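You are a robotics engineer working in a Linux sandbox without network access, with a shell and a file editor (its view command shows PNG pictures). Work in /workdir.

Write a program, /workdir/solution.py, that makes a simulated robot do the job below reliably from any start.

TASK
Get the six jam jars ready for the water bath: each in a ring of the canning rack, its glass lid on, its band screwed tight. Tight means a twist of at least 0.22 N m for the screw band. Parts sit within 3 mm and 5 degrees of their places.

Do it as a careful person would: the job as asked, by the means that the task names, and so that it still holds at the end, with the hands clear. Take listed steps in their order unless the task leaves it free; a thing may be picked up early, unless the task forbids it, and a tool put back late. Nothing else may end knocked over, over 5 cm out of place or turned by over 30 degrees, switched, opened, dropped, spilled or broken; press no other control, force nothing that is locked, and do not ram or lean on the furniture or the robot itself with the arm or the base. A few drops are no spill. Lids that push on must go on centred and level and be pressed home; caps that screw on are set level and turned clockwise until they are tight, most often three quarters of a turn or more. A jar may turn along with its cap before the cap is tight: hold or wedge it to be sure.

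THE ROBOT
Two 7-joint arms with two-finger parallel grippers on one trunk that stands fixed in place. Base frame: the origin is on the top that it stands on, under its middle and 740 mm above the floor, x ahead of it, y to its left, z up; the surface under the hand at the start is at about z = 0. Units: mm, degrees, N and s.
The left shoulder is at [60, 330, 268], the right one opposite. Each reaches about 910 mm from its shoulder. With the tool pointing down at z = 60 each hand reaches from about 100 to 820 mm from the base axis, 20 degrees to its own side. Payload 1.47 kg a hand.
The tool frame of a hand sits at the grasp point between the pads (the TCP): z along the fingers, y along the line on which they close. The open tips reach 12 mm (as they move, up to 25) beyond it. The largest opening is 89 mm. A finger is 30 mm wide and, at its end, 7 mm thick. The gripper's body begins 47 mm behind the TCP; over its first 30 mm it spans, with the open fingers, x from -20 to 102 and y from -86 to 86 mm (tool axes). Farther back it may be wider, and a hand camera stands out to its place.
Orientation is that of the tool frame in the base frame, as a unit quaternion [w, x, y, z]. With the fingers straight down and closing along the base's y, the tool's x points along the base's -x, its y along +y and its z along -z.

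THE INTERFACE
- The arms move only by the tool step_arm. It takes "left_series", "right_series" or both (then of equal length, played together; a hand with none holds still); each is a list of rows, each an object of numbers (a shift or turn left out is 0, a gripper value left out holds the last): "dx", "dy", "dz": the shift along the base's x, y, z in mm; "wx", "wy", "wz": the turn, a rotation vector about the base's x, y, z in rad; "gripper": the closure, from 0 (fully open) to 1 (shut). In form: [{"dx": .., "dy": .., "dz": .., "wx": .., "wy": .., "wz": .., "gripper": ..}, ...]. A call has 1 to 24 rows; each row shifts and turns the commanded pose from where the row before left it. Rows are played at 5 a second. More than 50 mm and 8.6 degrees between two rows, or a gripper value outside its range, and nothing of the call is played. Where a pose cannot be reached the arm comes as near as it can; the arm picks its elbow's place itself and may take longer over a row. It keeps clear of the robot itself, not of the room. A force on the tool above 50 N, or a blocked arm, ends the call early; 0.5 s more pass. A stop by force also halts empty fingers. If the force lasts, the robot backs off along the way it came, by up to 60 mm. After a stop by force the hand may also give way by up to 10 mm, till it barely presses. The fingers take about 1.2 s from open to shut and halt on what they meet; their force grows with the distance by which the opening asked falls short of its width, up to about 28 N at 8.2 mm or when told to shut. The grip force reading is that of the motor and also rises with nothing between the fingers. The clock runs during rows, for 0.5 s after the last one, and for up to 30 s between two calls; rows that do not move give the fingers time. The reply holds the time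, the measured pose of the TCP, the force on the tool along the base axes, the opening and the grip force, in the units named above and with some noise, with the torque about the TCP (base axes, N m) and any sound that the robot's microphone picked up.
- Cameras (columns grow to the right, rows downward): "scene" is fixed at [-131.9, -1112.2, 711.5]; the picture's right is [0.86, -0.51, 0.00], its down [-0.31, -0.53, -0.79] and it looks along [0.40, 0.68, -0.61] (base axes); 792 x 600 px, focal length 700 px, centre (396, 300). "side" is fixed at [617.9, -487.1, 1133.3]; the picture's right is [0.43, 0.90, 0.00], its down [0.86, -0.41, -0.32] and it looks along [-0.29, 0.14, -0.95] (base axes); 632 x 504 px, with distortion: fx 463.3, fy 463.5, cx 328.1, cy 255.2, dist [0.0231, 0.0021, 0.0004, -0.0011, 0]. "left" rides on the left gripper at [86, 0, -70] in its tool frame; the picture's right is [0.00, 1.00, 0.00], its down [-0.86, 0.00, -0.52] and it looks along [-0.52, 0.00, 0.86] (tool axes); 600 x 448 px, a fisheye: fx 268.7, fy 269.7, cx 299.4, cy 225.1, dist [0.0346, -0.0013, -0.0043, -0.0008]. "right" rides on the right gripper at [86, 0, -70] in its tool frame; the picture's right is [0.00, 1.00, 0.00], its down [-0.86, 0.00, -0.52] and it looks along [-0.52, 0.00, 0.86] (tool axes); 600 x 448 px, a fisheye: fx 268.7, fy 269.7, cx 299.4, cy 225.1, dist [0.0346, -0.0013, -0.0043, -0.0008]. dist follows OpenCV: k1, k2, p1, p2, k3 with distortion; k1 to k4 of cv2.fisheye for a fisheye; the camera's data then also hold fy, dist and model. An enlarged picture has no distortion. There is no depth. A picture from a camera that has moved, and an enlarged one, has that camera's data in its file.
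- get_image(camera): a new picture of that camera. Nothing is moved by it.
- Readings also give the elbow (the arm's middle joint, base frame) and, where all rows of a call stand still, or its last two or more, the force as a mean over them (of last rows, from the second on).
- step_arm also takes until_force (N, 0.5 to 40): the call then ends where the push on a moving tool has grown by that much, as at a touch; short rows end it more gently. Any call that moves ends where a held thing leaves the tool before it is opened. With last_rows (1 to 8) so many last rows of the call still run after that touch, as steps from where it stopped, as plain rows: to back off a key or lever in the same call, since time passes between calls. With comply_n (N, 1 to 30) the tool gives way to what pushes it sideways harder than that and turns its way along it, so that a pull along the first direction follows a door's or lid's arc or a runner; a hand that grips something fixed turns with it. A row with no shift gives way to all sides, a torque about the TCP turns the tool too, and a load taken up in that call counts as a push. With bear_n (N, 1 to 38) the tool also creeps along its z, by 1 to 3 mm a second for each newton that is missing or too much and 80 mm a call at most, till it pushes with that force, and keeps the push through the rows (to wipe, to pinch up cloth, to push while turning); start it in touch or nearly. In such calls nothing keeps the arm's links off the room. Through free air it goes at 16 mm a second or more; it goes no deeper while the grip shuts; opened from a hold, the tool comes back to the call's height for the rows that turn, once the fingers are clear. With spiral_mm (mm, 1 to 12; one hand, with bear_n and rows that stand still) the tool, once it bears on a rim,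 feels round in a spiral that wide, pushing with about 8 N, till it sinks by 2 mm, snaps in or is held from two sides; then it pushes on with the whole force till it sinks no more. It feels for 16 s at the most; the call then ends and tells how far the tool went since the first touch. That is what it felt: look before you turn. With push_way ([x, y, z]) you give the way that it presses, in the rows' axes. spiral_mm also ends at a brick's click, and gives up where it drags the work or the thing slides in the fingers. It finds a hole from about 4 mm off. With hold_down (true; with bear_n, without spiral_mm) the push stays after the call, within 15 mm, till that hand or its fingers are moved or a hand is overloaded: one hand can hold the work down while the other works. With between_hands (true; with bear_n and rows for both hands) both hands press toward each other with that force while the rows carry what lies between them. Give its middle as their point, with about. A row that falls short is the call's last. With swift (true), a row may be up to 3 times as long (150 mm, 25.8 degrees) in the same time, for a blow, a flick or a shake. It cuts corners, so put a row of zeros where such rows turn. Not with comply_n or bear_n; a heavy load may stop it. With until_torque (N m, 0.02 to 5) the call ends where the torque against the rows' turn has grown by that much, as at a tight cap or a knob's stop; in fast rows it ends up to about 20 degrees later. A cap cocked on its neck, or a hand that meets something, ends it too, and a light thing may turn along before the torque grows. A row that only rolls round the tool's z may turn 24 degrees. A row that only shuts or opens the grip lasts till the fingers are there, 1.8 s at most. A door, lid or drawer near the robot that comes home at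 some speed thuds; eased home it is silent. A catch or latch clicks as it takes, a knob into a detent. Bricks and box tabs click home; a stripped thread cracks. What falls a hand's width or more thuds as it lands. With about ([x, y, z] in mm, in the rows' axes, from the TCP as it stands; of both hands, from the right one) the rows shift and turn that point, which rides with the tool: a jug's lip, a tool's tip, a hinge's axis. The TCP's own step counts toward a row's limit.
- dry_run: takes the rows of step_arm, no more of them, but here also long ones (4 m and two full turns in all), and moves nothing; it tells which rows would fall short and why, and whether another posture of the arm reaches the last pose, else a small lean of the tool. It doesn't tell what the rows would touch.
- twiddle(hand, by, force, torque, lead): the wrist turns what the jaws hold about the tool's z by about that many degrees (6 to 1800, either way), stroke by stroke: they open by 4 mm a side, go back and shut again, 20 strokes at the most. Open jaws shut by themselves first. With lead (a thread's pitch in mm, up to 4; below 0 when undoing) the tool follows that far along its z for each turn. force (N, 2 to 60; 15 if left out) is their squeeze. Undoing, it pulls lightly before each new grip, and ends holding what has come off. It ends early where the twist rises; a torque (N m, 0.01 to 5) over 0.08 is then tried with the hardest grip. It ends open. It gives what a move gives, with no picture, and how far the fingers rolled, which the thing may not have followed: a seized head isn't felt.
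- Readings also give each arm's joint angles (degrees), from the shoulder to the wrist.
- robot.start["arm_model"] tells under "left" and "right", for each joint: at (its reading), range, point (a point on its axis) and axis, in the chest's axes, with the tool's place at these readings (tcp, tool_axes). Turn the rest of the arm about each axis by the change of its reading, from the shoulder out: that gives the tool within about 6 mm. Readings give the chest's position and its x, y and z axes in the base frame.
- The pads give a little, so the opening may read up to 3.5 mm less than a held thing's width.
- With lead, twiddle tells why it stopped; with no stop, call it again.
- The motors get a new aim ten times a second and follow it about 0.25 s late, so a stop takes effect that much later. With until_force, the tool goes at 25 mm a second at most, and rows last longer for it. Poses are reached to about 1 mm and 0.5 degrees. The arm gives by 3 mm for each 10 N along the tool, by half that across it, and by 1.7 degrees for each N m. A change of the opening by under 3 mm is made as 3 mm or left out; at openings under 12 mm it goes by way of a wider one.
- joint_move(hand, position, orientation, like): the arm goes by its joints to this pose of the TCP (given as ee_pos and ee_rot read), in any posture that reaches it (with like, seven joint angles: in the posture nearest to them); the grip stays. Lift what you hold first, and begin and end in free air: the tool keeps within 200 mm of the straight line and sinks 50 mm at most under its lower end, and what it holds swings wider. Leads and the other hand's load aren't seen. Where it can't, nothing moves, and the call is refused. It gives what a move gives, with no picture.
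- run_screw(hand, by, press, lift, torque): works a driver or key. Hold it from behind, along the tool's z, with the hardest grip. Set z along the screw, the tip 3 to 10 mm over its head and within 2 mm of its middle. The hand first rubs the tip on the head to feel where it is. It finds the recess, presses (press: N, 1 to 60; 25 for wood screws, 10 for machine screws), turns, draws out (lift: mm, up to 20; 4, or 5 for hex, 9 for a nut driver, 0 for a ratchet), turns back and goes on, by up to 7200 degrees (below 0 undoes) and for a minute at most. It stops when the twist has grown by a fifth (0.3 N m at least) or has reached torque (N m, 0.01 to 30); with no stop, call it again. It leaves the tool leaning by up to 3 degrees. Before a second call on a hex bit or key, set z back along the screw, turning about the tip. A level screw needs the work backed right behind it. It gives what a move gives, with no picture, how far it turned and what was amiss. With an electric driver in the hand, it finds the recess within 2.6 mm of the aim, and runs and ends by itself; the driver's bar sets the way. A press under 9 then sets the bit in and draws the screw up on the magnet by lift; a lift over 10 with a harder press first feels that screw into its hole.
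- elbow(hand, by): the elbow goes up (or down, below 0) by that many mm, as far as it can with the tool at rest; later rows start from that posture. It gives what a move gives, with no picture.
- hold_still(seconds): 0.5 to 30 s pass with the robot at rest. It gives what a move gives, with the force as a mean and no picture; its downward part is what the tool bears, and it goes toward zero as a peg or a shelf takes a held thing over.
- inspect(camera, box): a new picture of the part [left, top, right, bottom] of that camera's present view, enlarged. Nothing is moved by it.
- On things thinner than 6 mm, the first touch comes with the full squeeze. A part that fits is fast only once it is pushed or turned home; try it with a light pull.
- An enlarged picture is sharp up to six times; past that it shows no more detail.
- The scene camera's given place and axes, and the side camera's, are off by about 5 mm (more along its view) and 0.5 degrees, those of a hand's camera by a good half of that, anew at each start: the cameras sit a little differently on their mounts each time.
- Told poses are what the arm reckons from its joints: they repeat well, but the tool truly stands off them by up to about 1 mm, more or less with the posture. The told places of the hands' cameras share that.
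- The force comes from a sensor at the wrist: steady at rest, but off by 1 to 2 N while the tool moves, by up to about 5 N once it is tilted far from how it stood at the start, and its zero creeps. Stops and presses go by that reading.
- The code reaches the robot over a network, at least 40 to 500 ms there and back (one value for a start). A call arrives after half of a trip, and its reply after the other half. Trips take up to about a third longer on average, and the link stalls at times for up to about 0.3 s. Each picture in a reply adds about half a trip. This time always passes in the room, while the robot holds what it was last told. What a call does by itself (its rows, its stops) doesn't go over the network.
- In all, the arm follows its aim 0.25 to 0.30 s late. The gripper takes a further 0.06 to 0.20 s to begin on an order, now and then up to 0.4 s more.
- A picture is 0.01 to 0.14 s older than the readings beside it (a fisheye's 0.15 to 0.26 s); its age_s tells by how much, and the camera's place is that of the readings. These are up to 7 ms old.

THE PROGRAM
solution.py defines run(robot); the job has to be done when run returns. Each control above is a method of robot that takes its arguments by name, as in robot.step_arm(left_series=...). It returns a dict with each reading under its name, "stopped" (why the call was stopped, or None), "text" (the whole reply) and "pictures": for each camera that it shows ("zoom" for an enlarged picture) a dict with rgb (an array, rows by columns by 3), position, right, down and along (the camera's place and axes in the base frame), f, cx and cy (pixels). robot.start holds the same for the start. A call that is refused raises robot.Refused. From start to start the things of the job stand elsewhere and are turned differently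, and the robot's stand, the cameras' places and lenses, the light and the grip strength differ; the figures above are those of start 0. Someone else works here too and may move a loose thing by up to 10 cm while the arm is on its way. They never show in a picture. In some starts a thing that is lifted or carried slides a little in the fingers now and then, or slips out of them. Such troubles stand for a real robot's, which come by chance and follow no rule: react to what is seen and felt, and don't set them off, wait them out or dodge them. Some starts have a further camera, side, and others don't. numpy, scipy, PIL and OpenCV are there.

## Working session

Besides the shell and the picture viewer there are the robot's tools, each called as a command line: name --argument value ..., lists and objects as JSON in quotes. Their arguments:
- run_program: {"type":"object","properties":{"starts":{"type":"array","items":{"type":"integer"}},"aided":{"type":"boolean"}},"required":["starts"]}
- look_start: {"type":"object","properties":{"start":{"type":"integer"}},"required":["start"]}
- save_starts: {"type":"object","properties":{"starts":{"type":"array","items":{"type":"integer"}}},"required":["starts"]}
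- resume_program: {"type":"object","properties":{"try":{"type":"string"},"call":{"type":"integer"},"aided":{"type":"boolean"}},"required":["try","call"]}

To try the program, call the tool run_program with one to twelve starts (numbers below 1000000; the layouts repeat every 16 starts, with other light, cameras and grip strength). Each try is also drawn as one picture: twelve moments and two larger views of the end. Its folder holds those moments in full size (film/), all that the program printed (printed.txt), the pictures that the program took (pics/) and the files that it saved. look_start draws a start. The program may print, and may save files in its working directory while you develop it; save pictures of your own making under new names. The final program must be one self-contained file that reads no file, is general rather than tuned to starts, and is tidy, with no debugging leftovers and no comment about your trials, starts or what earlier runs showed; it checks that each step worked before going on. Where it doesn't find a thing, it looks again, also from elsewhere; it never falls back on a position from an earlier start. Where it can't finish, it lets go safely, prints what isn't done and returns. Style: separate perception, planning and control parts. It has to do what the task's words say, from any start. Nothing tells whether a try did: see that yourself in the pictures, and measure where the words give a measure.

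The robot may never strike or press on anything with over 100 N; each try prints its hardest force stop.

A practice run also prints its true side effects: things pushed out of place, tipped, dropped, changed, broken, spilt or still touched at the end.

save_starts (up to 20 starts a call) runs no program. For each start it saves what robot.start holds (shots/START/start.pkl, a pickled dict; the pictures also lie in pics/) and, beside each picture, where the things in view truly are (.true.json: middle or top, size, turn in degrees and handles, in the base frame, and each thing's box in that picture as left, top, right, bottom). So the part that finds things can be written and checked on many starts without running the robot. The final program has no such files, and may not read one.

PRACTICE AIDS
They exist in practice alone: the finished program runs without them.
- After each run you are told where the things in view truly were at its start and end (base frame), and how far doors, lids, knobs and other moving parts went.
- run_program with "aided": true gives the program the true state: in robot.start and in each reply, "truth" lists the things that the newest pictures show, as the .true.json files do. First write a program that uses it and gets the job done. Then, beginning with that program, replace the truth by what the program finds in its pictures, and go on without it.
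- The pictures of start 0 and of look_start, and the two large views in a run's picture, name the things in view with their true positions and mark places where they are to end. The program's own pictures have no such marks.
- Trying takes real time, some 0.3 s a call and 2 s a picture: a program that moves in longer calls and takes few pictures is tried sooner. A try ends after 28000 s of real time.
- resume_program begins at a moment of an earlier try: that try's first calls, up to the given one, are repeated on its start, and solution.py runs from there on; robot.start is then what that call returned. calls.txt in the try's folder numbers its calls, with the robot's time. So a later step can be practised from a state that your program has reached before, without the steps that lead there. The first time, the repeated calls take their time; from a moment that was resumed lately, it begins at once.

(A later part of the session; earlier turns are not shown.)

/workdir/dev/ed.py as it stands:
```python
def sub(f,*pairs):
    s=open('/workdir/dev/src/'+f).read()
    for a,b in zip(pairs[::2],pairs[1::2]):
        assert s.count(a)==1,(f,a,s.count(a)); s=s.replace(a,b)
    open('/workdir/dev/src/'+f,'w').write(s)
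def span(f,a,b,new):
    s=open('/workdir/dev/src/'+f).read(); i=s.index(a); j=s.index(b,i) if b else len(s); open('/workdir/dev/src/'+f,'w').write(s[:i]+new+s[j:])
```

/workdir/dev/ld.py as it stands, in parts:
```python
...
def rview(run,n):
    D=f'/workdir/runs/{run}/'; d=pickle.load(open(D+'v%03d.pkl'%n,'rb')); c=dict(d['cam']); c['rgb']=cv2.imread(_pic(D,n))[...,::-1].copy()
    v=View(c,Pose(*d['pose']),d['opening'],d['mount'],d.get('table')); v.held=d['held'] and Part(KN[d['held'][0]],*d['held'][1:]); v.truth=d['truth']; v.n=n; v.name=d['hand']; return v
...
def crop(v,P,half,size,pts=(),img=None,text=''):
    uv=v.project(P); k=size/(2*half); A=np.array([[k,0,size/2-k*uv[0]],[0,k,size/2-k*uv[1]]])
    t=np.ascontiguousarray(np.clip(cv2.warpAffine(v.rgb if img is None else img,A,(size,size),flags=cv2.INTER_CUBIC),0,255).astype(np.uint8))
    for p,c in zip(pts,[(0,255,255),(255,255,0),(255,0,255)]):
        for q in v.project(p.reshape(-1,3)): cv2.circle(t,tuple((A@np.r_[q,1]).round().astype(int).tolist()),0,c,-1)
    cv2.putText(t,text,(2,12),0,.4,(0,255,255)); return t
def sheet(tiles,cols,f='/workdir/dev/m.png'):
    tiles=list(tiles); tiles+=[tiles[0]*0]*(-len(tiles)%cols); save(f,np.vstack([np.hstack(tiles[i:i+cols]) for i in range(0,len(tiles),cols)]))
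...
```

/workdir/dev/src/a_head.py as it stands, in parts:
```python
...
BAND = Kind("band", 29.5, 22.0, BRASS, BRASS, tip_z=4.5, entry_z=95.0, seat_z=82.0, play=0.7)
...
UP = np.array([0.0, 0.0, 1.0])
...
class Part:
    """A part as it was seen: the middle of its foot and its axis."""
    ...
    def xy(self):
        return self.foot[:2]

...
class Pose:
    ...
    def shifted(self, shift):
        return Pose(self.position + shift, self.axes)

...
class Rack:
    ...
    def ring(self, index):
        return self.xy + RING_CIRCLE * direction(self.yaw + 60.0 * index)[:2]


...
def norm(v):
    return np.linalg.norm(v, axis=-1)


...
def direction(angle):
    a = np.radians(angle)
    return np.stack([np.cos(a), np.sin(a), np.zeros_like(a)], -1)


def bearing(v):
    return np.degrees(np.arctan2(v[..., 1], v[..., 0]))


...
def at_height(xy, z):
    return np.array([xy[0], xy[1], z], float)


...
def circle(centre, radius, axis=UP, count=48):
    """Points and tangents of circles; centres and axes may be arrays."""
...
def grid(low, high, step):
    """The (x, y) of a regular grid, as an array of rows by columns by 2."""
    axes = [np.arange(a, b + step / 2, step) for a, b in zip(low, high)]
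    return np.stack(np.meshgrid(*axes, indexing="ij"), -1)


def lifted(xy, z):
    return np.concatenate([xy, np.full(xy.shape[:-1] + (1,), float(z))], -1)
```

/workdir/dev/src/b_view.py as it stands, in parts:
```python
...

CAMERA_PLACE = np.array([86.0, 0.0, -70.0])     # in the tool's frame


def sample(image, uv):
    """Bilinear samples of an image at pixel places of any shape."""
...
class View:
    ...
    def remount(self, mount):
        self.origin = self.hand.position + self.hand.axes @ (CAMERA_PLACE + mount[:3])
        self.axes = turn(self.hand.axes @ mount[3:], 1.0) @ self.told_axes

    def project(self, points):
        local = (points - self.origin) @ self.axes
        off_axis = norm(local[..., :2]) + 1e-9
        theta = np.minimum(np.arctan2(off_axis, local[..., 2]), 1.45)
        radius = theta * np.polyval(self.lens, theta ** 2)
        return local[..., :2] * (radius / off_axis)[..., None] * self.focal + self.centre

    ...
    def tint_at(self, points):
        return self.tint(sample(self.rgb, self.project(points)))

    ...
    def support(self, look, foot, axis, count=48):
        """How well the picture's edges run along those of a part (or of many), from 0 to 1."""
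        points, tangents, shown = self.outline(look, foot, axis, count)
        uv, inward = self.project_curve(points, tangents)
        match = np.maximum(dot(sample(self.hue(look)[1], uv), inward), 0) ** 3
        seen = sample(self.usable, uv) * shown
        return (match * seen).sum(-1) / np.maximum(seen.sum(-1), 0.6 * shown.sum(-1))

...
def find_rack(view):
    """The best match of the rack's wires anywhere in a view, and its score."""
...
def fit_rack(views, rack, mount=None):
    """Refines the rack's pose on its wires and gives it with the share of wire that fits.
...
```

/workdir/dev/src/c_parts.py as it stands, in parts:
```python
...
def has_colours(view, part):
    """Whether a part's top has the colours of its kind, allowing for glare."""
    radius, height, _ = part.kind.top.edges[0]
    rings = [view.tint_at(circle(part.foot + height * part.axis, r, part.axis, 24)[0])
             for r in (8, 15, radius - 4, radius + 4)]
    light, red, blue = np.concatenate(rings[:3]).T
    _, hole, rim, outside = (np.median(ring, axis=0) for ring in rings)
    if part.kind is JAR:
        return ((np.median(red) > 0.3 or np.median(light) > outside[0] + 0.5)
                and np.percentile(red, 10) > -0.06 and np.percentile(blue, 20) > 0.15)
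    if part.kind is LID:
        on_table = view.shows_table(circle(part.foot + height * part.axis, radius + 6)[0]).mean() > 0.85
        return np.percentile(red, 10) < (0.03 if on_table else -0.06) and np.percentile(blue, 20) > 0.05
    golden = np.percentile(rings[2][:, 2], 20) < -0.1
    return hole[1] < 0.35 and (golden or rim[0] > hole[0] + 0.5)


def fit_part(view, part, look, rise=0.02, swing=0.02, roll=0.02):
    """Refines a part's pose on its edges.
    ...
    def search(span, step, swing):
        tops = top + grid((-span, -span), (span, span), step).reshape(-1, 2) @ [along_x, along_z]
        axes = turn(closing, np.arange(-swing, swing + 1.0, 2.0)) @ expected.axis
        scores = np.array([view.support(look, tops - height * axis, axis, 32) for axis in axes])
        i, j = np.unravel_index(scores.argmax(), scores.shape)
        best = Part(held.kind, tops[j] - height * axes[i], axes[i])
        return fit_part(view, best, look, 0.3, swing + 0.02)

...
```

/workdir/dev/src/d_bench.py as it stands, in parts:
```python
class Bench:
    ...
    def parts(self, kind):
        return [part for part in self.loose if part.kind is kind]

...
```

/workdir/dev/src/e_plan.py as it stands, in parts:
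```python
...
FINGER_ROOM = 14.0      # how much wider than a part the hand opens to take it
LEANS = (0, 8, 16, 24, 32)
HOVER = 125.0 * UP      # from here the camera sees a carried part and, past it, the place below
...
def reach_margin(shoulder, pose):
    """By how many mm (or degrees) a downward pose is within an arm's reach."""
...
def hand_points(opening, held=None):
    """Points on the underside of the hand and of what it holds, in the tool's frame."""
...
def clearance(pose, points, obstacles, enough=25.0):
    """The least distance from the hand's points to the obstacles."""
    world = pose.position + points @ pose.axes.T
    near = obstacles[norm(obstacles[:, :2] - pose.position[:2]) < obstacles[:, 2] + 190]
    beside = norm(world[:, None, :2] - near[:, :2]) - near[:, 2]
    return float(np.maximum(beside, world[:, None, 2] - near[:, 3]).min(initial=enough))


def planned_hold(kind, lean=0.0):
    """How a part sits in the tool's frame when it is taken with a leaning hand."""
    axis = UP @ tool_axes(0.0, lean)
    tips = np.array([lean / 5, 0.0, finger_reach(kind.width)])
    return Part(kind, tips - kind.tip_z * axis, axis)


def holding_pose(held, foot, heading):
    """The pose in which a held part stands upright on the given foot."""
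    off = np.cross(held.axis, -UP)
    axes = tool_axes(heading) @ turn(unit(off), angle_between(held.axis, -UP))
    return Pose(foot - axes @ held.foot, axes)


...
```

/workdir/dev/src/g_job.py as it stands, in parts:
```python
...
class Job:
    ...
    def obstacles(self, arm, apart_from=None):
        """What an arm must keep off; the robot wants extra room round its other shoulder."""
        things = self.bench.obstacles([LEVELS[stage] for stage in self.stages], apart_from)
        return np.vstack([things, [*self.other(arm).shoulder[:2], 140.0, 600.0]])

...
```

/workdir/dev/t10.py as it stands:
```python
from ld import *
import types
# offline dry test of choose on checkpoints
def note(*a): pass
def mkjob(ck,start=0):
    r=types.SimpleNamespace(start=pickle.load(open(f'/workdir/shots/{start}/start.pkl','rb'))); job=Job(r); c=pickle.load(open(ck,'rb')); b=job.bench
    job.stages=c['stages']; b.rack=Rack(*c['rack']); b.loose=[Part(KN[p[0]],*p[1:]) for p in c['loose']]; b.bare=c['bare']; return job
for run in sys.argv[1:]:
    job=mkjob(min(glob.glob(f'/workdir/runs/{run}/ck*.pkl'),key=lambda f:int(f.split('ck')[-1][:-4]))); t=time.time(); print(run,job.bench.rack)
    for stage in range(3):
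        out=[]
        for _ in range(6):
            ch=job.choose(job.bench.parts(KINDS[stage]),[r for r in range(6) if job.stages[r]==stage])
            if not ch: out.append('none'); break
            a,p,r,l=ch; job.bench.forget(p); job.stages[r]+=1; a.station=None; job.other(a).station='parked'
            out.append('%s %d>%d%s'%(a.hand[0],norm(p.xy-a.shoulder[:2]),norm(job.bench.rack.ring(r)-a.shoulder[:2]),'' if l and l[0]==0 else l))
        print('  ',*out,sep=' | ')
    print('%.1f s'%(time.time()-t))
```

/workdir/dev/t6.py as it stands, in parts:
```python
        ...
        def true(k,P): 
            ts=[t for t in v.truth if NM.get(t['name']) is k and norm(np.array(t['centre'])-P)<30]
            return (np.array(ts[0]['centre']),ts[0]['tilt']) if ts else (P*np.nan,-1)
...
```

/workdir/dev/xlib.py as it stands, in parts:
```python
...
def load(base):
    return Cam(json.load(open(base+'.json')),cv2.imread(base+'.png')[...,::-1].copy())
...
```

```bash
cd /workdir/dev; cat > t9.py <<'E'
from ld import *
run='025_start37'
ns=sorted(int(os.path.basename(f)[1:-4]) for f in glob.glob(f'/workdir/runs/{run}/v*.pkl'))
vs=[rview(run,n) for n in ns if n<80]
for v in vs: print(v.n,v.name,find_rack(v), v.table_colour)
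vs=[v for v in vs if v.name=='right'][-4:]+[rview(run,321),rview(run,329)]
sheet([cv2.resize(v.rgb,(450,336)) for v in vs],3)
E
python3 t9.py
```

```text
9 left (Rack(xy=array([ 367.49, 1121.13]), yaw=np.float64(8.0)), np.float32(0.22168204)) [122.77 131.09  96.21]
12 left (Rack(xy=array([605.16, 904.9 ]), yaw=np.float64(38.0)), np.float32(0.21447839)) [107.23 114.59  82.5 ]
15 left (Rack(xy=array([368.6,  14.1]), yaw=np.float64(36.0)), np.float32(0.55066836)) [109.59 117.53  84.49]
19 left (Rack(xy=array([373.61,   2.5 ]), yaw=np.float64(36.0)), np.float32(0.5415883)) [92.02 98.54 71.15]
22 left (Rack(xy=array([369.07,   6.19]), yaw=np.float64(36.0)), np.float32(0.61589557)) [113.26 121.93  88.48]
26 right (Rack(xy=array([ 308.39, -265.87]), yaw=np.float64(12.0)), np.float32(0.18739997)) [149.7  138.58 108.16]
29 right (Rack(xy=array([ 567.47, -209.94]), yaw=np.float64(42.0)), np.float32(0.18357402)) [120.22 124.59  89.92]
32 right (Rack(xy=array([376.71,   5.4 ]), yaw=np.float64(37.0)), np.float32(0.40814793)) [116.48 123.01  85.99]
36 right (Rack(xy=array([368.18,   8.42]), yaw=np.float64(36.0)), np.float32(0.39865485)) [119.45 126.64  88.36]
39 right (Rack(xy=array([368.03,   5.85]), yaw=np.float64(36.0)), np.float32(0.4392556)) [120.75 127.53  89.5 ]
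44 right (Rack(xy=array([370.56,  12.12]), yaw=np.float64(36.0)), np.float32(0.34560713)) [120.22 126.64  89.5 ]
48 right (Rack(xy=array([ 729.44, -157.06]), yaw=np.float64(0.0)), np.float32(0.22869259)) [120.22 126.64  89.5 ]
52 right (Rack(xy=array([375.63,  11.22]), yaw=np.float64(37.0)), np.float32(0.35878134)) [120.22 126.64  89.5 ]
56 right (Rack(xy=array([912.9 , 173.58]), yaw=np.float64(33.0)), np.float32(0.13973689)) [120.22 126.64  89.5 ]
64 left (Rack(xy=array([369.38,   5.09]), yaw=np.float64(36.0)), np.float32(0.46922746)) [109.59 117.53  84.49]
68 left (Rack(xy=array([376.77,   9.93]), yaw=np.float64(37.0)), np.float32(0.32967922)) [109.59 117.53  84.49]
72 left (Rack(xy=array([376.54,  14.63]), yaw=np.float64(36.0)), np.float32(0.44098398)) [109.59 117.53  84.49]
76 left (Rack(xy=array([370.39,  11.47]), yaw=np.float64(36.0)), np.float32(0.3317153)) [109.59 117.53  84.49]
```

View /workdir/dev/m.png

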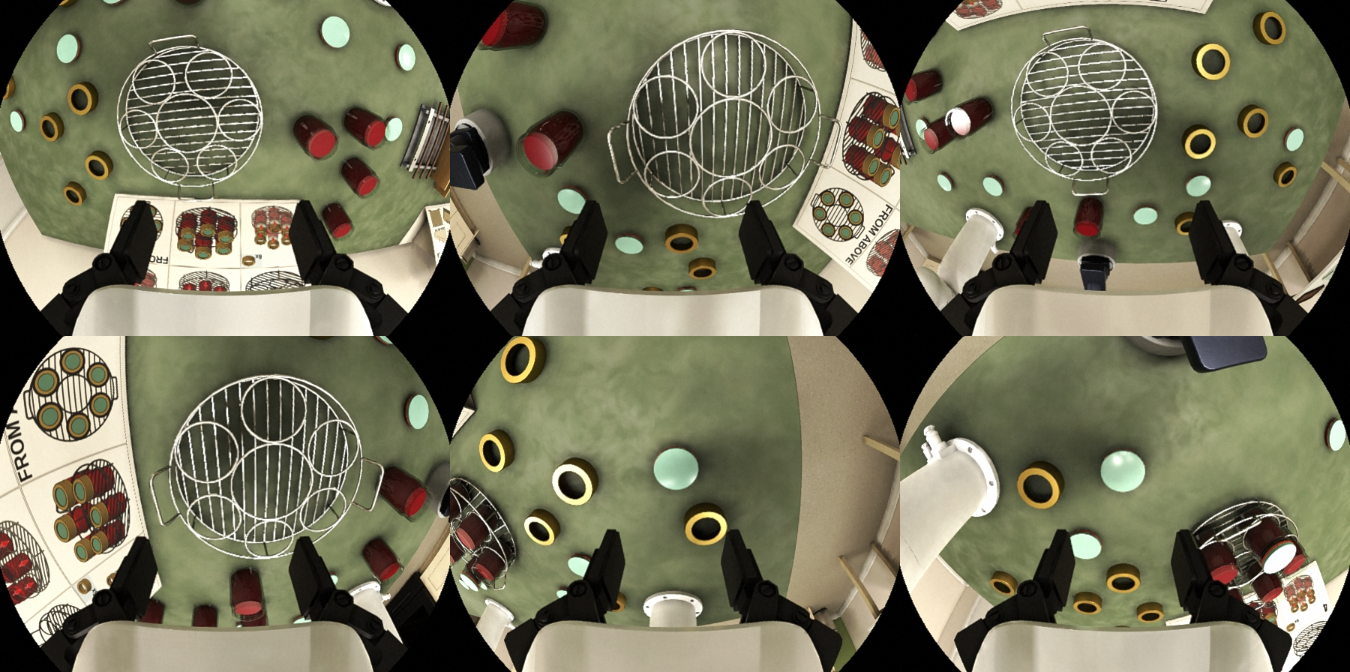

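```bash
cd /workdir; grep -h calibrated runs/025*/log.txt runs/019*/log.txt | cut -c1-90 | awk '{$1="";$2="";print}' | cut -c1-62 | paste - - ; cd dev; cat > t9.py <<'E'
from ld import *
run='025_start37'
vs=[rview(run,n) for n in (44,48,52,56)]
along=np.array([-0.52,0,0.86])
for d in range(-20,21,4):
    m=np.r_[d*along,0,0,0]
    for v in vs: v.remount(m)
    t=time.time(); r=[find_rack(v) for v in vs]
    print(d,[(x[0].xy.round().tolist(),round(float(x[1]),2)) for x in r],time.time()-t)
E
python3 t9.py
```

```text
  calibrated right [-1.9 1.4 0.9 -0.6 -0.4 -0.2] 0.80946180555	  calibrated left [-5. 3.7 5. -0.1 0.2 0.2] 0.7252604166666666
  calibrated right [ 0.9 1.5 -2.8 0.1 0. -0.2] 0.8446180555555	  calibrated left [ 1.2 1.8 -1. -0. -0. -0.1] 0.84765625 Rack(
  calibrated right [ 1.6 2. -0.5 -0. -0.4 0. ] 0.8450520833333	  calibrated left [ 0.4 -0.6 -3.2 -0.1 -0.1 -0.1] 0.8546006944
  calibrated right [ 0.2 -2.5 -0.3 -0.2 0.1 -0.1] 0.0963541666	  calibrated left [-4.4 2.4 6.2 -0.1 -0.3 -0.1] 0.873263888888
  calibrated right [ 2.7 -2.5 -0.9 -0.1 -0.3 -0.1] 0.76171875 	  calibrated left [-1. -2.3 -2.9 0.1 -0.1 -0. ] 0.845920138888
  calibrated right [ 2.8 0.7 -1.9 -0. -0.2 -0.2] 0.85763888888	  calibrated left [-0.9 3.4 0.8 0.2 -0.4 -0.1] 0.7339409722222
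  calibrated right [-2.2 2. -2.9 0.3 -0.3 -0.3] 0.847222222222	  calibrated left [ 1.1 -1.6 5.6 0.1 -0.1 0.3] 0.8042534722222
  calibrated right [ 2.8 -0.4 0. -0.3 0.1 0.1] 0.8489583333333	  calibrated left [-4.8 -0. 1. -0.2 -0.1 0.2] 0.84157986111111
  calibrated right [ 0.4 1.2 -5.3 -0.2 -0.4 -0.3] 0.8411458333	  calibrated left [ 1.1 0.8 -4.1 -0. 0. -0.3] 0.75607638888888
  calibrated right [ 5.6 0.3 -2.8 -0.5 -0.2 -0.1] 0.8246527777	  calibrated left [-0.6 1.2 1.5 -0.2 0.2 0. ] 0.84418402777777
  calibrated right [-2.1 3. 2. 0.1 0.1 0.1] 0.8324652777777778	  calibrated left [ 0.9 0.2 -3.2 -0.4 -0.3 -0. ] 0.85850694444
  calibrated right [-2.6 3.3 2.7 -0.1 -0.1 -0.1] 0.85026041666	  calibrated left [-3.2 -0.8 4.8 -0. -0.5 -0.2] 0.857638888888
  calibrated right [ 0.8 -3. -0.5 -0.3 -0. 0.5] 0.828125 Rack(	  calibrated left [-1.4 2.6 3.1 -0. -0.1 -0.2] 0.8263888888888
  calibrated right [ 4. -2. -1.8 0.1 0.2 0.1] 0.85720486111111	  calibrated left [-2.5 2.7 -2.3 0. 0.2 0. ] 0.842013888888888
  calibrated right [ 3.3 -0.2 -1.9 -0.3 -0.2 -0.2] 0.836371527	  calibrated left [ 4.2 -0.7 -4.1 -0.2 0.1 -0.2] 0.76475694444
  calibrated right [ 1. -1.8 -3.2 0.4 -0.1 0.2] 0.83984375 Rac	  calibrated left [-2.9 0.3 0.9 -0.3 0.2 -0. ] 0.8467881944444
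  calibrated right [ 4.2 -1.3 -2.7 -0.2 0.1 0. ] 0.84375 Rack(	  calibrated left [-1.4 2.4 -4.4 0. -0. 0.1] 0.778645833333333
  calibrated right [-5.2 -0. 1.8 -0.1 -0.4 0.1] 0.828559027777	
-20 [([371.0, 4.0], 0.38), ([693.0, -163.0], 0.23), ([376.0, 15.0], 0.38), ([876.0, 196.0], 0.22)] 0.8944110870361328
-16 [([370.0, 7.0], 0.52), ([372.0, 12.0], 0.35), ([377.0, 15.0], 0.47), ([375.0, 11.0], 0.35)] 0.8136897087097168
-12 [([370.0, 7.0], 0.69), ([372.0, 13.0], 0.57), ([376.0, 14.0], 0.67), ([375.0, 10.0], 0.54)] 0.731194019317627
-8 [([371.0, 9.0], 0.7), ([371.0, 12.0], 0.64), ([375.0, 13.0], 0.66), ([375.0, 10.0], 0.66)] 0.6740925312042236
-4 [([372.0, 9.0], 0.49), ([786.0, -141.0], 0.2), ([373.0, 13.0], 0.52), ([378.0, 13.0], 0.34)] 0.6710548400878906
0 [([371.0, 12.0], 0.35), ([731.0, -156.0], 0.24), ([376.0, 11.0], 0.36), ([913.0, 258.0], 0.17)] 0.584491491317749
4 [([371.0, 15.0], 0.29), ([727.0, -147.0], 0.24), ([374.0, 7.0], 0.3), ([913.0, 260.0], 0.17)] 0.5273928642272949
8 [([367.0, 11.0], 0.27), ([787.0, -151.0], 0.19), ([377.0, 11.0], 0.27), ([913.0, 211.0], 0.14)] 0.5752012729644775
12 [([399.0, 509.0], 0.18), ([754.0, -163.0], 0.22), ([378.0, 11.0], 0.24), ([913.0, 207.0], 0.14)] 0.5424339771270752
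16 [([599.0, 89.0], 0.24), ([755.0, -165.0], 0.22), ([379.0, 9.0], 0.23), ([912.0, 209.0], 0.12)] 0.5907220840454102
20 [([552.0, 74.0], 0.24), ([787.0, -173.0], 0.19), ([403.0, -39.0], 0.2), ([654.0, 62.0], 0.22)] 0.705742359161377
```

```bash
cd /workdir; ls shots shots/0 shots/0/pics | head -40 | tr '\n' ' '; python3 - <<'E'
import json,glob,numpy as np
for s in range(16):
    T={}
    for f in glob.glob(f'shots/{s}/pics/*.true.json'):
        d=json.load(open(f)); d=d if isinstance(d,list) else d.get('things',d)
        for t in d: T[(t['name'],tuple(t.get('centre') or t.get('middle') or t.get('top')))]=t
    r=[k for k in T if 'rack' in k[0]]
    c=np.array(r[0][1][:2]); print(s,c,[int(np.linalg.norm(c-[60,y])) for y in (330,-330)], sorted({k[0] for k in T}-{'canning rack','red jam jar','glass lid','screw band'}))
E
```

```text
shots: 0 1 10 11 12 13 14 15 16 17 18 19 2 3 4 5 6 7 8 9  shots/0: pics start.pkl  shots/0/pics: 000_left.json 000_left.png 000_left.true.json 000_right.json 000_right.png 000_right.true.json 000_scene.json 000_scene.png 000_scene.true.json 000_side.json 000_side.png 000_side.true.json 0 [ 378. -288.] [695, 320] []
1 [375. -87.] [522, 397] []
2 [355. 110.] [368, 529] []
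3 [362. 103.] [377, 527] []
4 [378. 100.] [392, 534] []
5 [374.  10.] [448, 462] []
6 [366. 102.] [381, 529] []
7 [ 367. -295.] [696, 308] []
8 [ 357. -481.] [863, 333] []
9 [355. 110.] [368, 529] []
10 [416.  81.] [434, 543] []
11 [355.  10.] [435, 450] []
12 [ 326. -287.] [671, 269] []
13 [355. 110.] [368, 529] []
14 [357. 213.] [319, 618] []
15 [368.   9.] [444, 458] []
```

```bash
cd /workdir; for s in 36 44; do grep -B3 -E "read rack" runs/025_start$s/log.txt | cut -c1-150 | head -14; done
```

```text
[806 1400s]    seated closed jar [-0.5 -0.8 -0. ] score 0.97 g[442, 51, 88] y24 t0 r[442, 52, 48] y-141 t0
[813 1409s]    rack [ 377.6   99.7] 24.63 0.51
[817 1416s]    rack [ 377.8   99.8] 24.66 0.51
[817 1416s] read rack [0, 3, 3, 3, 3, 3] was [4, 4, 4, 4, 4, 4]
--
[854 1487s] SETBACK no jar was within reach
[862 1510s]    rack [ 377.6   99.7] 24.68 0.52
[867 1517s]    rack [ 377.4   99.7] 24.6 0.51
[867 1517s] read rack [0, 3, 3, 3, 3, 3] was [0, 4, 4, 4, 4, 4]
--
[903 1585s] SETBACK no jar was within reach
[911 1607s]    rack [ 377.8   99.4] 24.68 0.49
[915 1614s]    rack [ 377.5   99. ] 24.66 0.5
[915 1614s] read rack [3, 3, 3, 3, 3, 3] was [0, 4, 4, 4, 4, 4]
[813 1415s]    seated closed jar [ 0.5  1.1 -0. ] score 0.97 g[395, -326, 88] y136 t0 r[395, -326, 48] y-10 t0
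[820 1425s]    rack [ 325.5 -285.2] 29.15 0.52
[824 1432s]    rack [ 325.1 -285.6] 29.18 0.52
[824 1432s] read rack [0, 3, 3, 3, 3, 3] was [4, 4, 4, 4, 4, 4]
--
[861 1502s] SETBACK no jar was within reach
[867 1518s]    rack [ 325.3 -284.6] 29.16 0.51
[871 1525s]    rack [ 325.7 -284.8] 29.23 0.51
[871 1525s] read rack [3, 3, 3, 3, 3, 3] was [0, 4, 4, 4, 4, 4]
--
[922 1618s]    seated closed jar [ 0.1  0.8  0. ] score 0.96 g[395, -246, 88] y59 t0 r[396, -246, 48] y84 t0
[929 1627s]    rack [ 325.2 -284.7] 29.15 0.49
[933 1634s]    rack [ 325.7 -285.4] 29.16 0.51
[933 1634s] read rack [3, 3, 3, 3, 3, 3] was [4, 4, 4, 4, 4, 4]
```

```bash
cd /workdir/dev; cat > t9.py <<'E'
from ld import *
T=[]
for run,ns,rack in (('025_start36',(813,817,862,867),Rack(np.array([377.7,99.7]),24.65)),('025_start44',(820,824),Rack(np.array([325.4,-285.3]),29.15))):
    for n in ns:
        v=rview(run,n); foot=at_height(rack.ring(0),82)
        shifts = grid((-6,-6),(6,6), 1.0).reshape(-1, 2)
        feet = np.concatenate([foot + lifted(shifts, z) for z in (-6,-4,-2,0,2)])
        best = feet[v.support(BAND.top, feet, UP).argmax()]
        p = fit_part(v, Part(BAND, best), BAND.top, 2.0)
        print(run,n,p.foot-foot,p.score,has_colours(v,p), [np.median(v.tint_at(circle(p.foot+21.7*UP,r)[0]),0) for r in (15,24.3)])
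        T.append(crop(v,foot,90,220,text=str(n)))
sheet(T,6)
E
python3 t9.py
```

```text
025_start36 813 [ 0.45 -1.31 -5.47] 0.8281599280337203 False [array([ 0.82, -0.09,  0.17], dtype=float32), array([1.02, 0.04, 0.15], dtype=float32)]
025_start36 817 [ 0.53 -1.39 -5.78] 0.8600838308263237 False [array([ 0.79, -0.12,  0.17], dtype=float32), array([0.98, 0.04, 0.09], dtype=float32)]
025_start36 862 [ 0.25 -1.54 -5.6 ] 0.8680748982575318 False [array([ 0.78, -0.12,  0.17], dtype=float32), array([0.99, 0.04, 0.05], dtype=float32)]
025_start36 867 [ 0.28 -1.29 -5.77] 0.8389159917843054 False [array([ 0.71, -0.09,  0.18], dtype=float32), array([0.91, 0.04, 0.14], dtype=float32)]
025_start44 820 [ 0.14 -0.06 -6.15] 0.8483105455389995 False [array([ 0.76, -0.09,  0.21], dtype=float32), array([0.89, 0.06, 0.01], dtype=float32)]
025_start44 824 [-0.36 -0.62 -5.72] 0.8157982999171148 False [array([ 0.77, -0.09,  0.2 ], dtype=float32), array([0.92, 0.05, 0.25], dtype=float32)]
```

View /workdir/dev/m.png

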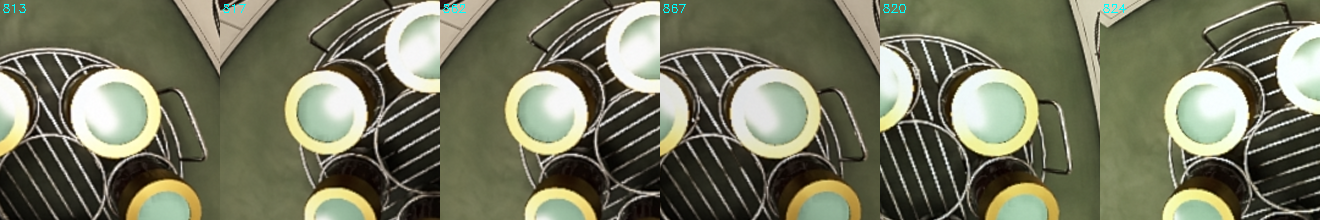

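```bash
cd /workdir; for f in runs/*/log.txt; do if grep -q -E "slipped|no longer firmly|left the tool" $f; then echo "== $f"; grep -E -B2 -A3 "left the tool|no longer firmly" $f | grep -v "rack \[" | cut -c1-175; fi; done | head -120
```

```text
== runs/014_start10/log.txt
[77 162s]    pick [ 462.8  296.9] moved 2.9 room 25.0 score 0.71 lean 0 [-41, -6, 45, 138, 6, 46, 125]
[80 169s]    gripped 51.9 [-0.2  0.  86.6]
[82 171s]    stop: stopped in row 4 (left hand): the held thing left the tool; the commanded p
[82 171s] SETBACK the left hand did not get there: stopped in row 4 (left hand): the held thing left the tool; the commanded pose is now the measured one
[90 185s] jar [ 550.2  384.4] left ring 1 [ 377.7  151.9]
== runs/016_start5/log.txt
[295 446s]    pick [ 355.8  418. ] moved 0.6 room 25.0 score 0.96 lean 0 [-125, 50, 102, 156, -61, 58, -16]
[298 451s]    gripped 50.7 [  0.2   0.   29.2]
[300 453s]    stop: stopped in row 6 (left hand): the held thing left the tool; the commanded p
[300 453s] SETBACK the left hand did not get there: stopped in row 6 (left hand): the held thing left the tool; the commanded pose is now the measured one
[308 463s] lid [ 333.9  391.9] left ring 1 [ 365.3   89.7]
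--
[633 877s]    stroke sunk 3.1 [ 0.1  0.1 -3.2] [-0.7  1.4  2.7] [-0.1  0.1  0.1] [21, -6, 29, 146, 5, 39, -154]
[637 888s]    stroke sunk 2.6 [ 0.4  0.1 -6.8] [-0.1  1.6  2.9] [-0.1  0.1  0.1] [23, -5, 27, 146, 4, 39, -153]
[643 897s]    stop: stopped in row 4 (left hand): the held thing left the tool; the commanded p
[643 897s] SETBACK the left hand did not get there: stopped in row 4 (left hand): the held thing left the tool; the commanded pose is now the measured one
[643 897s] end [1, 4, 3, 3, 3, 1] real 1426
== runs/019_start5/log.txt
[230 407s] lid [ 355.4  418.3] left ring 2 [ 300.6   42.8] (0, 8, 16, 24, 32)
[234 414s]    pick [ 355.8  417.5] moved 1.0 room 18.0 score 0.96 lean 0 [7, -29, -24, 155, -14, 53, 111]
[239 423s]    stop: stopped in row 13 (left hand): the held thing left the tool; the commanded  [ 382.8  209.9  149.3] 24
[239 423s] SETBACK the lid slipped out of the hand
== runs/025_start34/log.txt
[246 481s] lid [ 422.7 -178.8] right ring 3 [ 285.6   70. ] (0, 8, 16, 24, 32)
[255 499s]    pick [ 420.2 -177.8] moved 2.7 room 25.0 score 0.96 lean 0 [-23, -12, 44, 139, 11, 50, -9]
[260 511s]    stop: stopped in row 20 (right hand): the held thing left the tool; the commanded [ 284.9   69.4  237. ] 20
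[260 511s] SETBACK the lid slipped out of the hand
[263 515s] ODD glass lid [371.0, 138.0, 15.0] tilt 180 [8.0, 21.0]
--
[744 1461s]    stroke sunk 1.3 from 101.9 [ 286.5  149.4  100.5] g[288, 149, 89] y-96 t0 r[287, 149, 48] y167 t0 s[287, 149, 87] y50 t0
[751 1472s] SOUND heard: thud
[751 1472s]    stop: stopped in row 7 (left hand): the held thing left the tool; the commanded p [ 286.7  149.8  284.9] 7
[751 1472s] SETBACK the closed jar slipped out of the hand
[754 1475s] ODD red jam jar [297.0, 151.0, 67.0] tilt 25 [15.0, 120.0]
[754 1475s] ODD glass lid [314.0, 152.0, 104.0] tilt 25 [84.0, 124.0]
== runs/025_start37/log.txt
[927 1856s]    back z 96.7
[931 1865s]    stroke sunk 0.2 from 101.6 [309.1 -38.4 101.4] g[311, -38, 89] y-27 t0 r[310, -38, 48] y61 t0
[938 1875s]    stop: stopped in row 6 (left hand): the held thing left the tool; the commanded p [309.1 -36.8 247.8] 7
[938 1875s] SETBACK the closed jar slipped out of the hand
== runs/025_start41/log.txt
[273 535s]    pick [ 391.  -382.7] moved 2.0 room 22.0 score 0.96 lean 0 [-37, -23, 27, 150, 13, 51, -10]
[278 545s] SOUND heard: thud
[278 545s]    stop: stopped in row 11 (right hand): the held thing left the tool; the commanded [ 432.5 -246.6  149.1] 25
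[278 545s] SETBACK the lid slipped out of the hand
--
[325 624s]    pick [ 453.5 -106.5] moved 0.6 room 25.0 score 0.96 lean 0 [-32, 4, 62, 127, -5, 51, 53]
[331 636s] SOUND heard: thud
[331 636s]    stop: stopped in row 8 (right hand): the held thing left the tool; the commanded  [429.6 -69.2 149. ] 20
[331 636s] SETBACK the lid slipped out of the hand
== runs/025_start43/log.txt
[120 205s] jar [ 448.1  197. ] left ring 2 [ 284.6   50.4] (0, 8, 16, 24, 32)
[125 212s]    pick [ 448.6  197.2] moved 0.4 room 25.0 score 0.87 lean 0 [-7, -9, 25, 133, 5, 56, 86]
[130 222s]    stop: stopped in row 13 (left hand): the held thing left the tool; the commanded  [ 292.6   54.4  183.4] 14
[130 222s] SETBACK the jar slipped out of the hand
[135 226s] ODD red jam jar [263.0, 61.0, 82.0] tilt 180 [42.0, 122.0]
--
[506 886s] lid [ 165.2   32.9] right ring 2 [ 284.5   50. ] (0, 8, 16, 24, 32)
[515 904s]    pick [ 167.2   34.7] moved 2.6 room 7.0 score 0.89 lean 0 [-12, -59, 73, 137, 57, 79, 86]
[521 913s]    stop: stopped in row 5 (right hand): the held thing left the tool; the commanded  [ 166.7   33.4  131. ] 23
[521 913s] SETBACK the lid slipped out of the hand
[526 918s] ODD red jam jar [185.0, 124.0, 29.0] tilt 90 [-12.0, 70.0]
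```

```bash
cd /workdir/dev; cp -r src src_025; cat > /tmp/e.py <<'E'
import sys; sys.path.insert(0,'/workdir/dev')
from ed import *
sub('b_view.py','''CAMERA_PLACE = np.array([86.0, 0.0, -70.0])     # in the tool's frame
''','''CAMERA_PLACE = np.array([86.0, 0.0, -70.0])     # in the tool's frame
CAMERA_SIGHT = np.array([-0.52, 0.0, 0.86])
''')
s=open('/workdir/dev/src/b_view.py').read().rstrip('\n')+'''


def match_rack(views):
    """The rack in the views of a camera whose mount is not known: (rack, score, rough mount).

    A camera sits off most along its line of sight, and that changes the rack's apparent size.
    """
    matches = []
    for offset, view in itertools.product(range(-15, 16, 5), views):
        mount = np.r_[offset * CAMERA_SIGHT, 0.0, 0.0, 0.0]
        view.remount(mount)
        matches.append((*find_rack(view), mount))
    return max(matches, key=lambda match: match[1])


def fit_mount(views):
    """Gives what fit_rack() does, from views of the rack at several turns of the hand."""
    rack, _, mount = match_rack(views)
    slopes, offsets = [], []
    for view in views:
        view.remount(mount)
        offset = find_rack(view)[0].xy - rack.xy
        if norm(offset) < 30:
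            slopes.extend(np.hstack([np.eye(2), -view.hand.axes[:2, :2]]))
            offsets.extend(offset)
    shifts = np.linalg.lstsq(slopes, offsets, rcond=None)[0]
    rack.xy, mount[:2] = rack.xy + shifts[:2], mount[:2] + shifts[2:]
    for _ in range(3):
        rack, share, mount = fit_rack(views, rack, mount)
    return rack, share, mount


'''
open('/workdir/dev/src/b_view.py','w').write(s)
sub('c_parts.py',"golden = np.percentile(rings[2][:, 2], 20) < -0.1","golden = np.percentile(rings[2][:, 2], 20) < max(hole[2], 0) - 0.1")
sub('e_plan.py',"LEANS = (0, 8, 16, 24, 32)","LEANS = (0, 8, 16, 24, 32, -16, -32)")
E
python3 /tmp/e.py; cat > t9.py <<'E'
from ld import *
from multiprocessing import Pool
def f(run):
    L=[l for l in open(f'/workdir/runs/{run}/log.txt') if 'calibrated' in l]; out=[]
    ns=sorted(int(os.path.basename(f)[1:-4]) for f in glob.glob(f'/workdir/runs/{run}/v*.pkl'))
    for l in L[:2]:
        n=int(l[1:].split()[0]); i=ns.index(n); r,s,m=fit_mount([rview(run,k) for k in ns[i-3:i+1]])
        out.append(f'{run} {m} {s:.2f} {r.xy} | '+l.split('calibrated')[1][:44])
    return out
for o in Pool(4).map(f,[os.path.basename(d) for d in sorted(glob.glob('/workdir/runs/025_*'))][:7]): print(*o,sep='\n')
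E
nproc; python3 t9.py; python3 t10.py 025_start32; grep -h " slid " /workdir/runs/0{19,25}*/log.txt | python3 -c "
import sys,re,numpy as np
for l in sys.stdin:
    v=np.array(re.search(r'slid \[(.*?)\]',l).group(1).split(),float)
    if np.linalg.norm(v)>2.5: print(l[:100])"
```

```text
2
025_start32 [-1.86  1.41  0.93 -0.59 -0.36 -0.24] 0.80 [ 377.77 -288.13] |  right [-1.9  1.4  0.9 -0.6 -0.4 -0.2] 0.809
025_start32 [-5.01  3.64  5.01 -0.14  0.21  0.15] 0.71 [ 377.85 -288.18] |  left [-5.   3.7  5.  -0.1  0.2  0.2] 0.7252
025_start34 [ 0.86  1.49 -2.82  0.09  0.03 -0.16] 0.84 [355.25 109.95] |  right [ 0.9  1.5 -2.8  0.1  0.  -0.2] 0.844
025_start34 [ 1.22  1.8  -1.03  0.   -0.01 -0.11] 0.84 [355.13 110.22] |  left [ 1.2  1.8 -1.  -0.  -0.  -0.1] 0.8476
025_start36 [ 1.53  1.95 -0.47 -0.01 -0.35  0.01] 0.83 [377.91  99.68] |  right [ 1.6  2.  -0.5 -0.  -0.4  0. ] 0.845
025_start36 [ 0.36 -0.57 -3.18 -0.12 -0.11 -0.1 ] 0.85 [377.7  99.5] |  left [ 0.4 -0.6 -3.2 -0.1 -0.1 -0.1] 0.8546
025_start37 [ 4.72  0.64 -7.17 -0.27 -0.38 -0.12] 0.83 [372.97  11.  ] |  right [ 0.2 -2.5 -0.3 -0.2  0.1 -0.1] 0.096
025_start37 [-4.43  2.38  6.24 -0.15 -0.28 -0.13] 0.86 [373.25  10.16] |  left [-4.4  2.4  6.2 -0.1 -0.3 -0.1] 0.8732
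025_start38 [ 2.66 -2.55 -0.87 -0.13 -0.3  -0.07] 0.76 [366.68 101.76] |  right [ 2.7 -2.5 -0.9 -0.1 -0.3 -0.1] 0.761
025_start38 [-0.99 -2.34 -2.93  0.07 -0.13 -0.04] 0.84 [366.21 101.95] |  left [-1.  -2.3 -2.9  0.1 -0.1 -0. ] 0.8459
025_start39 [ 2.8   0.68 -1.93 -0.04 -0.21 -0.19] 0.86 [ 367.27 -294.8 ] |  right [ 2.8  0.7 -1.9 -0.  -0.2 -0.2] 0.857
025_start39 [-0.95  3.39  0.84  0.18 -0.37 -0.1 ] 0.72 [ 366.91 -295.28] |  left [-0.9  3.4  0.8  0.2 -0.4 -0.1] 0.7339
025_start41 [-2.17  1.96 -2.95  0.26 -0.27 -0.26] 0.85 [354.77 110.03] |  right [-2.2  2.  -2.9  0.3 -0.3 -0.3] 0.847
025_start41 [ 1.08 -1.58  5.62  0.11 -0.09  0.33] 0.79 [354.51 109.8 ] |  left [ 1.1 -1.6  5.6  0.1 -0.1  0.3] 0.8042
025_start32 Rack(xy=array([ 377.84, -288.18]), yaw=np.float64(27.10762422580496))
   | r 367>246 | r 333>396 | r 427>385 | r 452>344 | r 537>316 | l 514>626
   | r 272>344 | r 427>385 | r 419>264 | r 233>246 | r 500>316 | r 147>396
   | r 307>344 | r 354>264 | r 435>385 | r 553>246 | r 621>316 | none
23.4 s
[1044 1572s]    held [-1.8 -0.1 83.7] slid [-1.7  0.2 -2.6] turned 0.0 score 0.83 [15, 3, 22, 115, -
[108 226s]    held [-0.2  0.3 64.8] slid [ 0.   0.3  2.8] turned 0.0 score 0.79 [-10, -26, 48, 139, 
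[196 397s]    held [-0.2  0.2 65.9] slid [ 0.   0.1  2.9] turned 0.0 score 0.57 [-5, 10, 37, 112, -7
[1080 2038s]    held [-0.3  0.5 82.4] slid [ 0.   0.7 -2.9] turned 0.0 score 0.68 [26, 8, 14, 109, -
[935 1736s]    held [  1.    0.6  86. ] slid [-0.  -0.1 -2.6] turned 0.0 score 0.66 [144, -65, -70, 
[222 392s]    held [ 8.1 -0.2 69.6] slid [ 1.   0.1  7.2] turned 0.0 score 0.72 [40, 11, -1, 109, 10
[893 1533s]    held [ 0.9 -1.3 94.9] slid [ 0.5 -0.8  2.6] turned 0.0 score 0.62 [19, -49, -14, 156,
[182 383s]    held [-5.2 -0.4 80.1] slid [-5.2 -0.4 16.9] turned 7.9 score 0.61 [22, -9, 17, 132, 3,
[718 1437s]    held [-2.9 -1.1 30.8] slid [-2.8 -1.1  6.2] turned 0.0 score 0.78 [11, -21, 35, 133, 
[738 1474s]    held [-0.8 -1.2 29.1] slid [-0.8 -1.2  4.5] turned 0.0 score 0.68 [10, -8, 45, 123, 7
[766 1524s]    held [-1.8 -1.2 31.1] slid [-1.8 -1.2  5.6] turned 0.0 score 0.76 [0, 15, 60, 106, -1
[792 1574s]    held [-3.1 -1.2 30.8] slid [-3.4 -1.2  5.8] turned 0.0 score 0.76 [12, 16, 39, 100, -
[999 1991s]    held [-0.8 -0.8 98.2] slid [-0.  -0.9  5.5] turned 0.0 score 0.51 [19, -19, 28, 134, 
[1050 2094s]    held [-24.4   1.4 108.5] slid [-23.7  -1.1  17. ] turned 6.4 score 0.57 [22, 15, 26,
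[153 249s]    held [ 0.1 -0.  65.5] slid [ 0.  -0.   2.6] turned 0.0 score 0.70 [31, -5, 14, 128, 2,
[495 940s]    held [ 2.  -0.1 20.8] slid [-0.6 -0.1 -4. ] turned 0.0 score 0.79 [-20, 13, 74, 110, -
[554 967s]    held [-0.1  0.  33.4] slid [-0.   0.   4.2] turned 0.0 score 0.74 [31, -20, 20, 134, 8
```

```bash
cd /workdir/dev; cat > t9.py <<'E'
import sys; sys.argv=sys.argv[:1]
from t10 import *
job=mkjob('/workdir/runs/025_start32/ck523.pkl'); part=job.bench.parts(BAND)[0]; arm=job.arms[1]; ob=job.obstacles(arm,part.xy)
for lean in (0,16,24,32,-16,-24,-32):
    held=planned_hold(BAND,lean); o=[]
    for roll in range(-150,151,30):
        p=holding_pose(held,part.foot,bearing(part.foot-arm.shoulder)+roll)
        o.append('%d/%d/%d'%(reach_margin(arm.shoulder,p),reach_margin(arm.shoulder,p.shifted(HOVER)),clearance(p,hand_points(73),ob)))
    print(lean,*o)
st=pickle.load(open('/workdir/shots/0/start.pkl','rb'))
m=st['arm_model']['right']; print(type(m), m if not isinstance(m,dict) else {k:v for k,v in m.items()})
E
python3 t9.py; grep -h -A1 "^\[.*\] band \[ 1[89]" /workdir/runs/*_start0/log.txt /workdir/runs/*_start16/log.txt | cut -c1-150
```

```text
0 -83/2/-5 -83/2/10 -83/2/0 -83/2/-6 -83/2/3 -83/2/-21 -83/2/0 -83/2/10 -83/2/0 -83/2/-6 -83/2/-5
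16 -119/-48/-17 -100/-13/-1 -64/10/-1 -34/32/0 -15/46/-7 -8/52/-20 -15/46/-7 -34/32/-1 -64/10/-6 -100/-13/-1 -119/-48/-18
24 -113/-60/-16 -92/-12/-6 -43/19/0 -5/49/-3 19/70/-5 28/77/-22 19/70/-11 -5/49/-3 -43/19/-3 -92/-12/-6 -113/-60/-16
32 -113/-55/-18 -74/-10/-10 -18/30/1 26/68/-6 54/94/-5 64/103/-29 54/94/-29 26/68/-6 -18/30/-3 -74/-10/-10 -113/-55/-18
-16 -15/0/0 -34/19/3 -64/10/-6 -100/-13/-1 -119/-48/-18 -106/-64/-33 -119/-48/-17 -100/-13/-1 -64/10/-1 -34/19/0 -15/0/-7
-24 -3/-3/3 -5/13/0 -43/19/-3 -92/-12/-6 -113/-60/-16 -94/-94/-40 -113/-60/-16 -92/-12/-6 -43/19/0 -5/13/-3 -3/-3/-1
-32 -5/-5/-1 9/9/-3 -18/23/-3 -74/-10/-10 -113/-55/-18 -107/-107/-33 -113/-55/-18 -74/-10/-10 -18/23/1 9/9/-6 -5/-5/-1
<class 'dict'> {'at': [-52.45, -36.72, 16.32, 141.49, 10.06, 74.34, 137.99], 'range': [[-175.0, 175.0], [-116.0, 118.0], [-175.0, 175.0], [-3.0, 181.0], [-175.0, 175.0], [-95.0, 178.0], [-175.0, 175.0]], 'point': [[60.0, -330.0, 0.0], [60.0, -330.0, 0.0], [-46.8, -191.1, 234.9], [-10.5, -214.1, 265.0], [259.0, -438.4, 246.1], [259.0, -438.4, 246.1], [315.5, -489.3, 149.1]], 'axis': [[0.0, 0.0, 1.0], [0.7928, 0.6095, 0.0], [-0.3644, 0.4741, 0.8015], [0.6236, 0.7635, -0.168], [0.7158, -0.6441, -0.2699], [0.6689, 0.7433, 0.0002], [0.0002, 0.0001, -1.0]], 'slides': [False, False, False, False, False, False, False], 'tcp': [315.6, -489.3, -0.7], 'tool_axes': [[-1.0, -0.0005, -0.0002], [-0.0005, 1.0, 0.0001], [0.0002, 0.0001, -1.0]]}grep: /workdir/runs/*_start0/log.txt: No such file or directory
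grep: /workdir/runs/*_start16/log.txt: No such file or directory
```

```bash
cd /workdir/dev; cat > t9.py <<'E'
from ld import *
run='025_start37'; T=[]
rack=Rack(np.array([373.1,10.6]),36.3)
def bar(a,R=124.5,H=67.3,L=27):
    return at_height(rack.xy,H)+R*direction(a)+np.linspace(-L,L,12)[:,None]*direction(a+90)
for n in (44,48,52,56):
    v=rview(run,n); v.remount(np.array([4.72,0.64,-7.17,-0.27,-0.38,-0.12]))
    print([round(float(sample(v.wires,v.project(np.vstack([bar(rack.yaw+a),bar(rack.yaw+a+180)]))).mean()),2) for a in (30,90,150)])
    for a in (150,330):
        b=bar(rack.yaw+a); T.append(crop(v,b.mean(0)-15*UP,70 if n%8==0 else 45,300,[b]))
sheet(T,4)
E
python3 t9.py
```

```text
[0.03, 0.06, 0.63]
[0.05, 0.04, 0.53]
[0.06, 0.04, 0.64]
[0.05, 0.02, 0.71]
```

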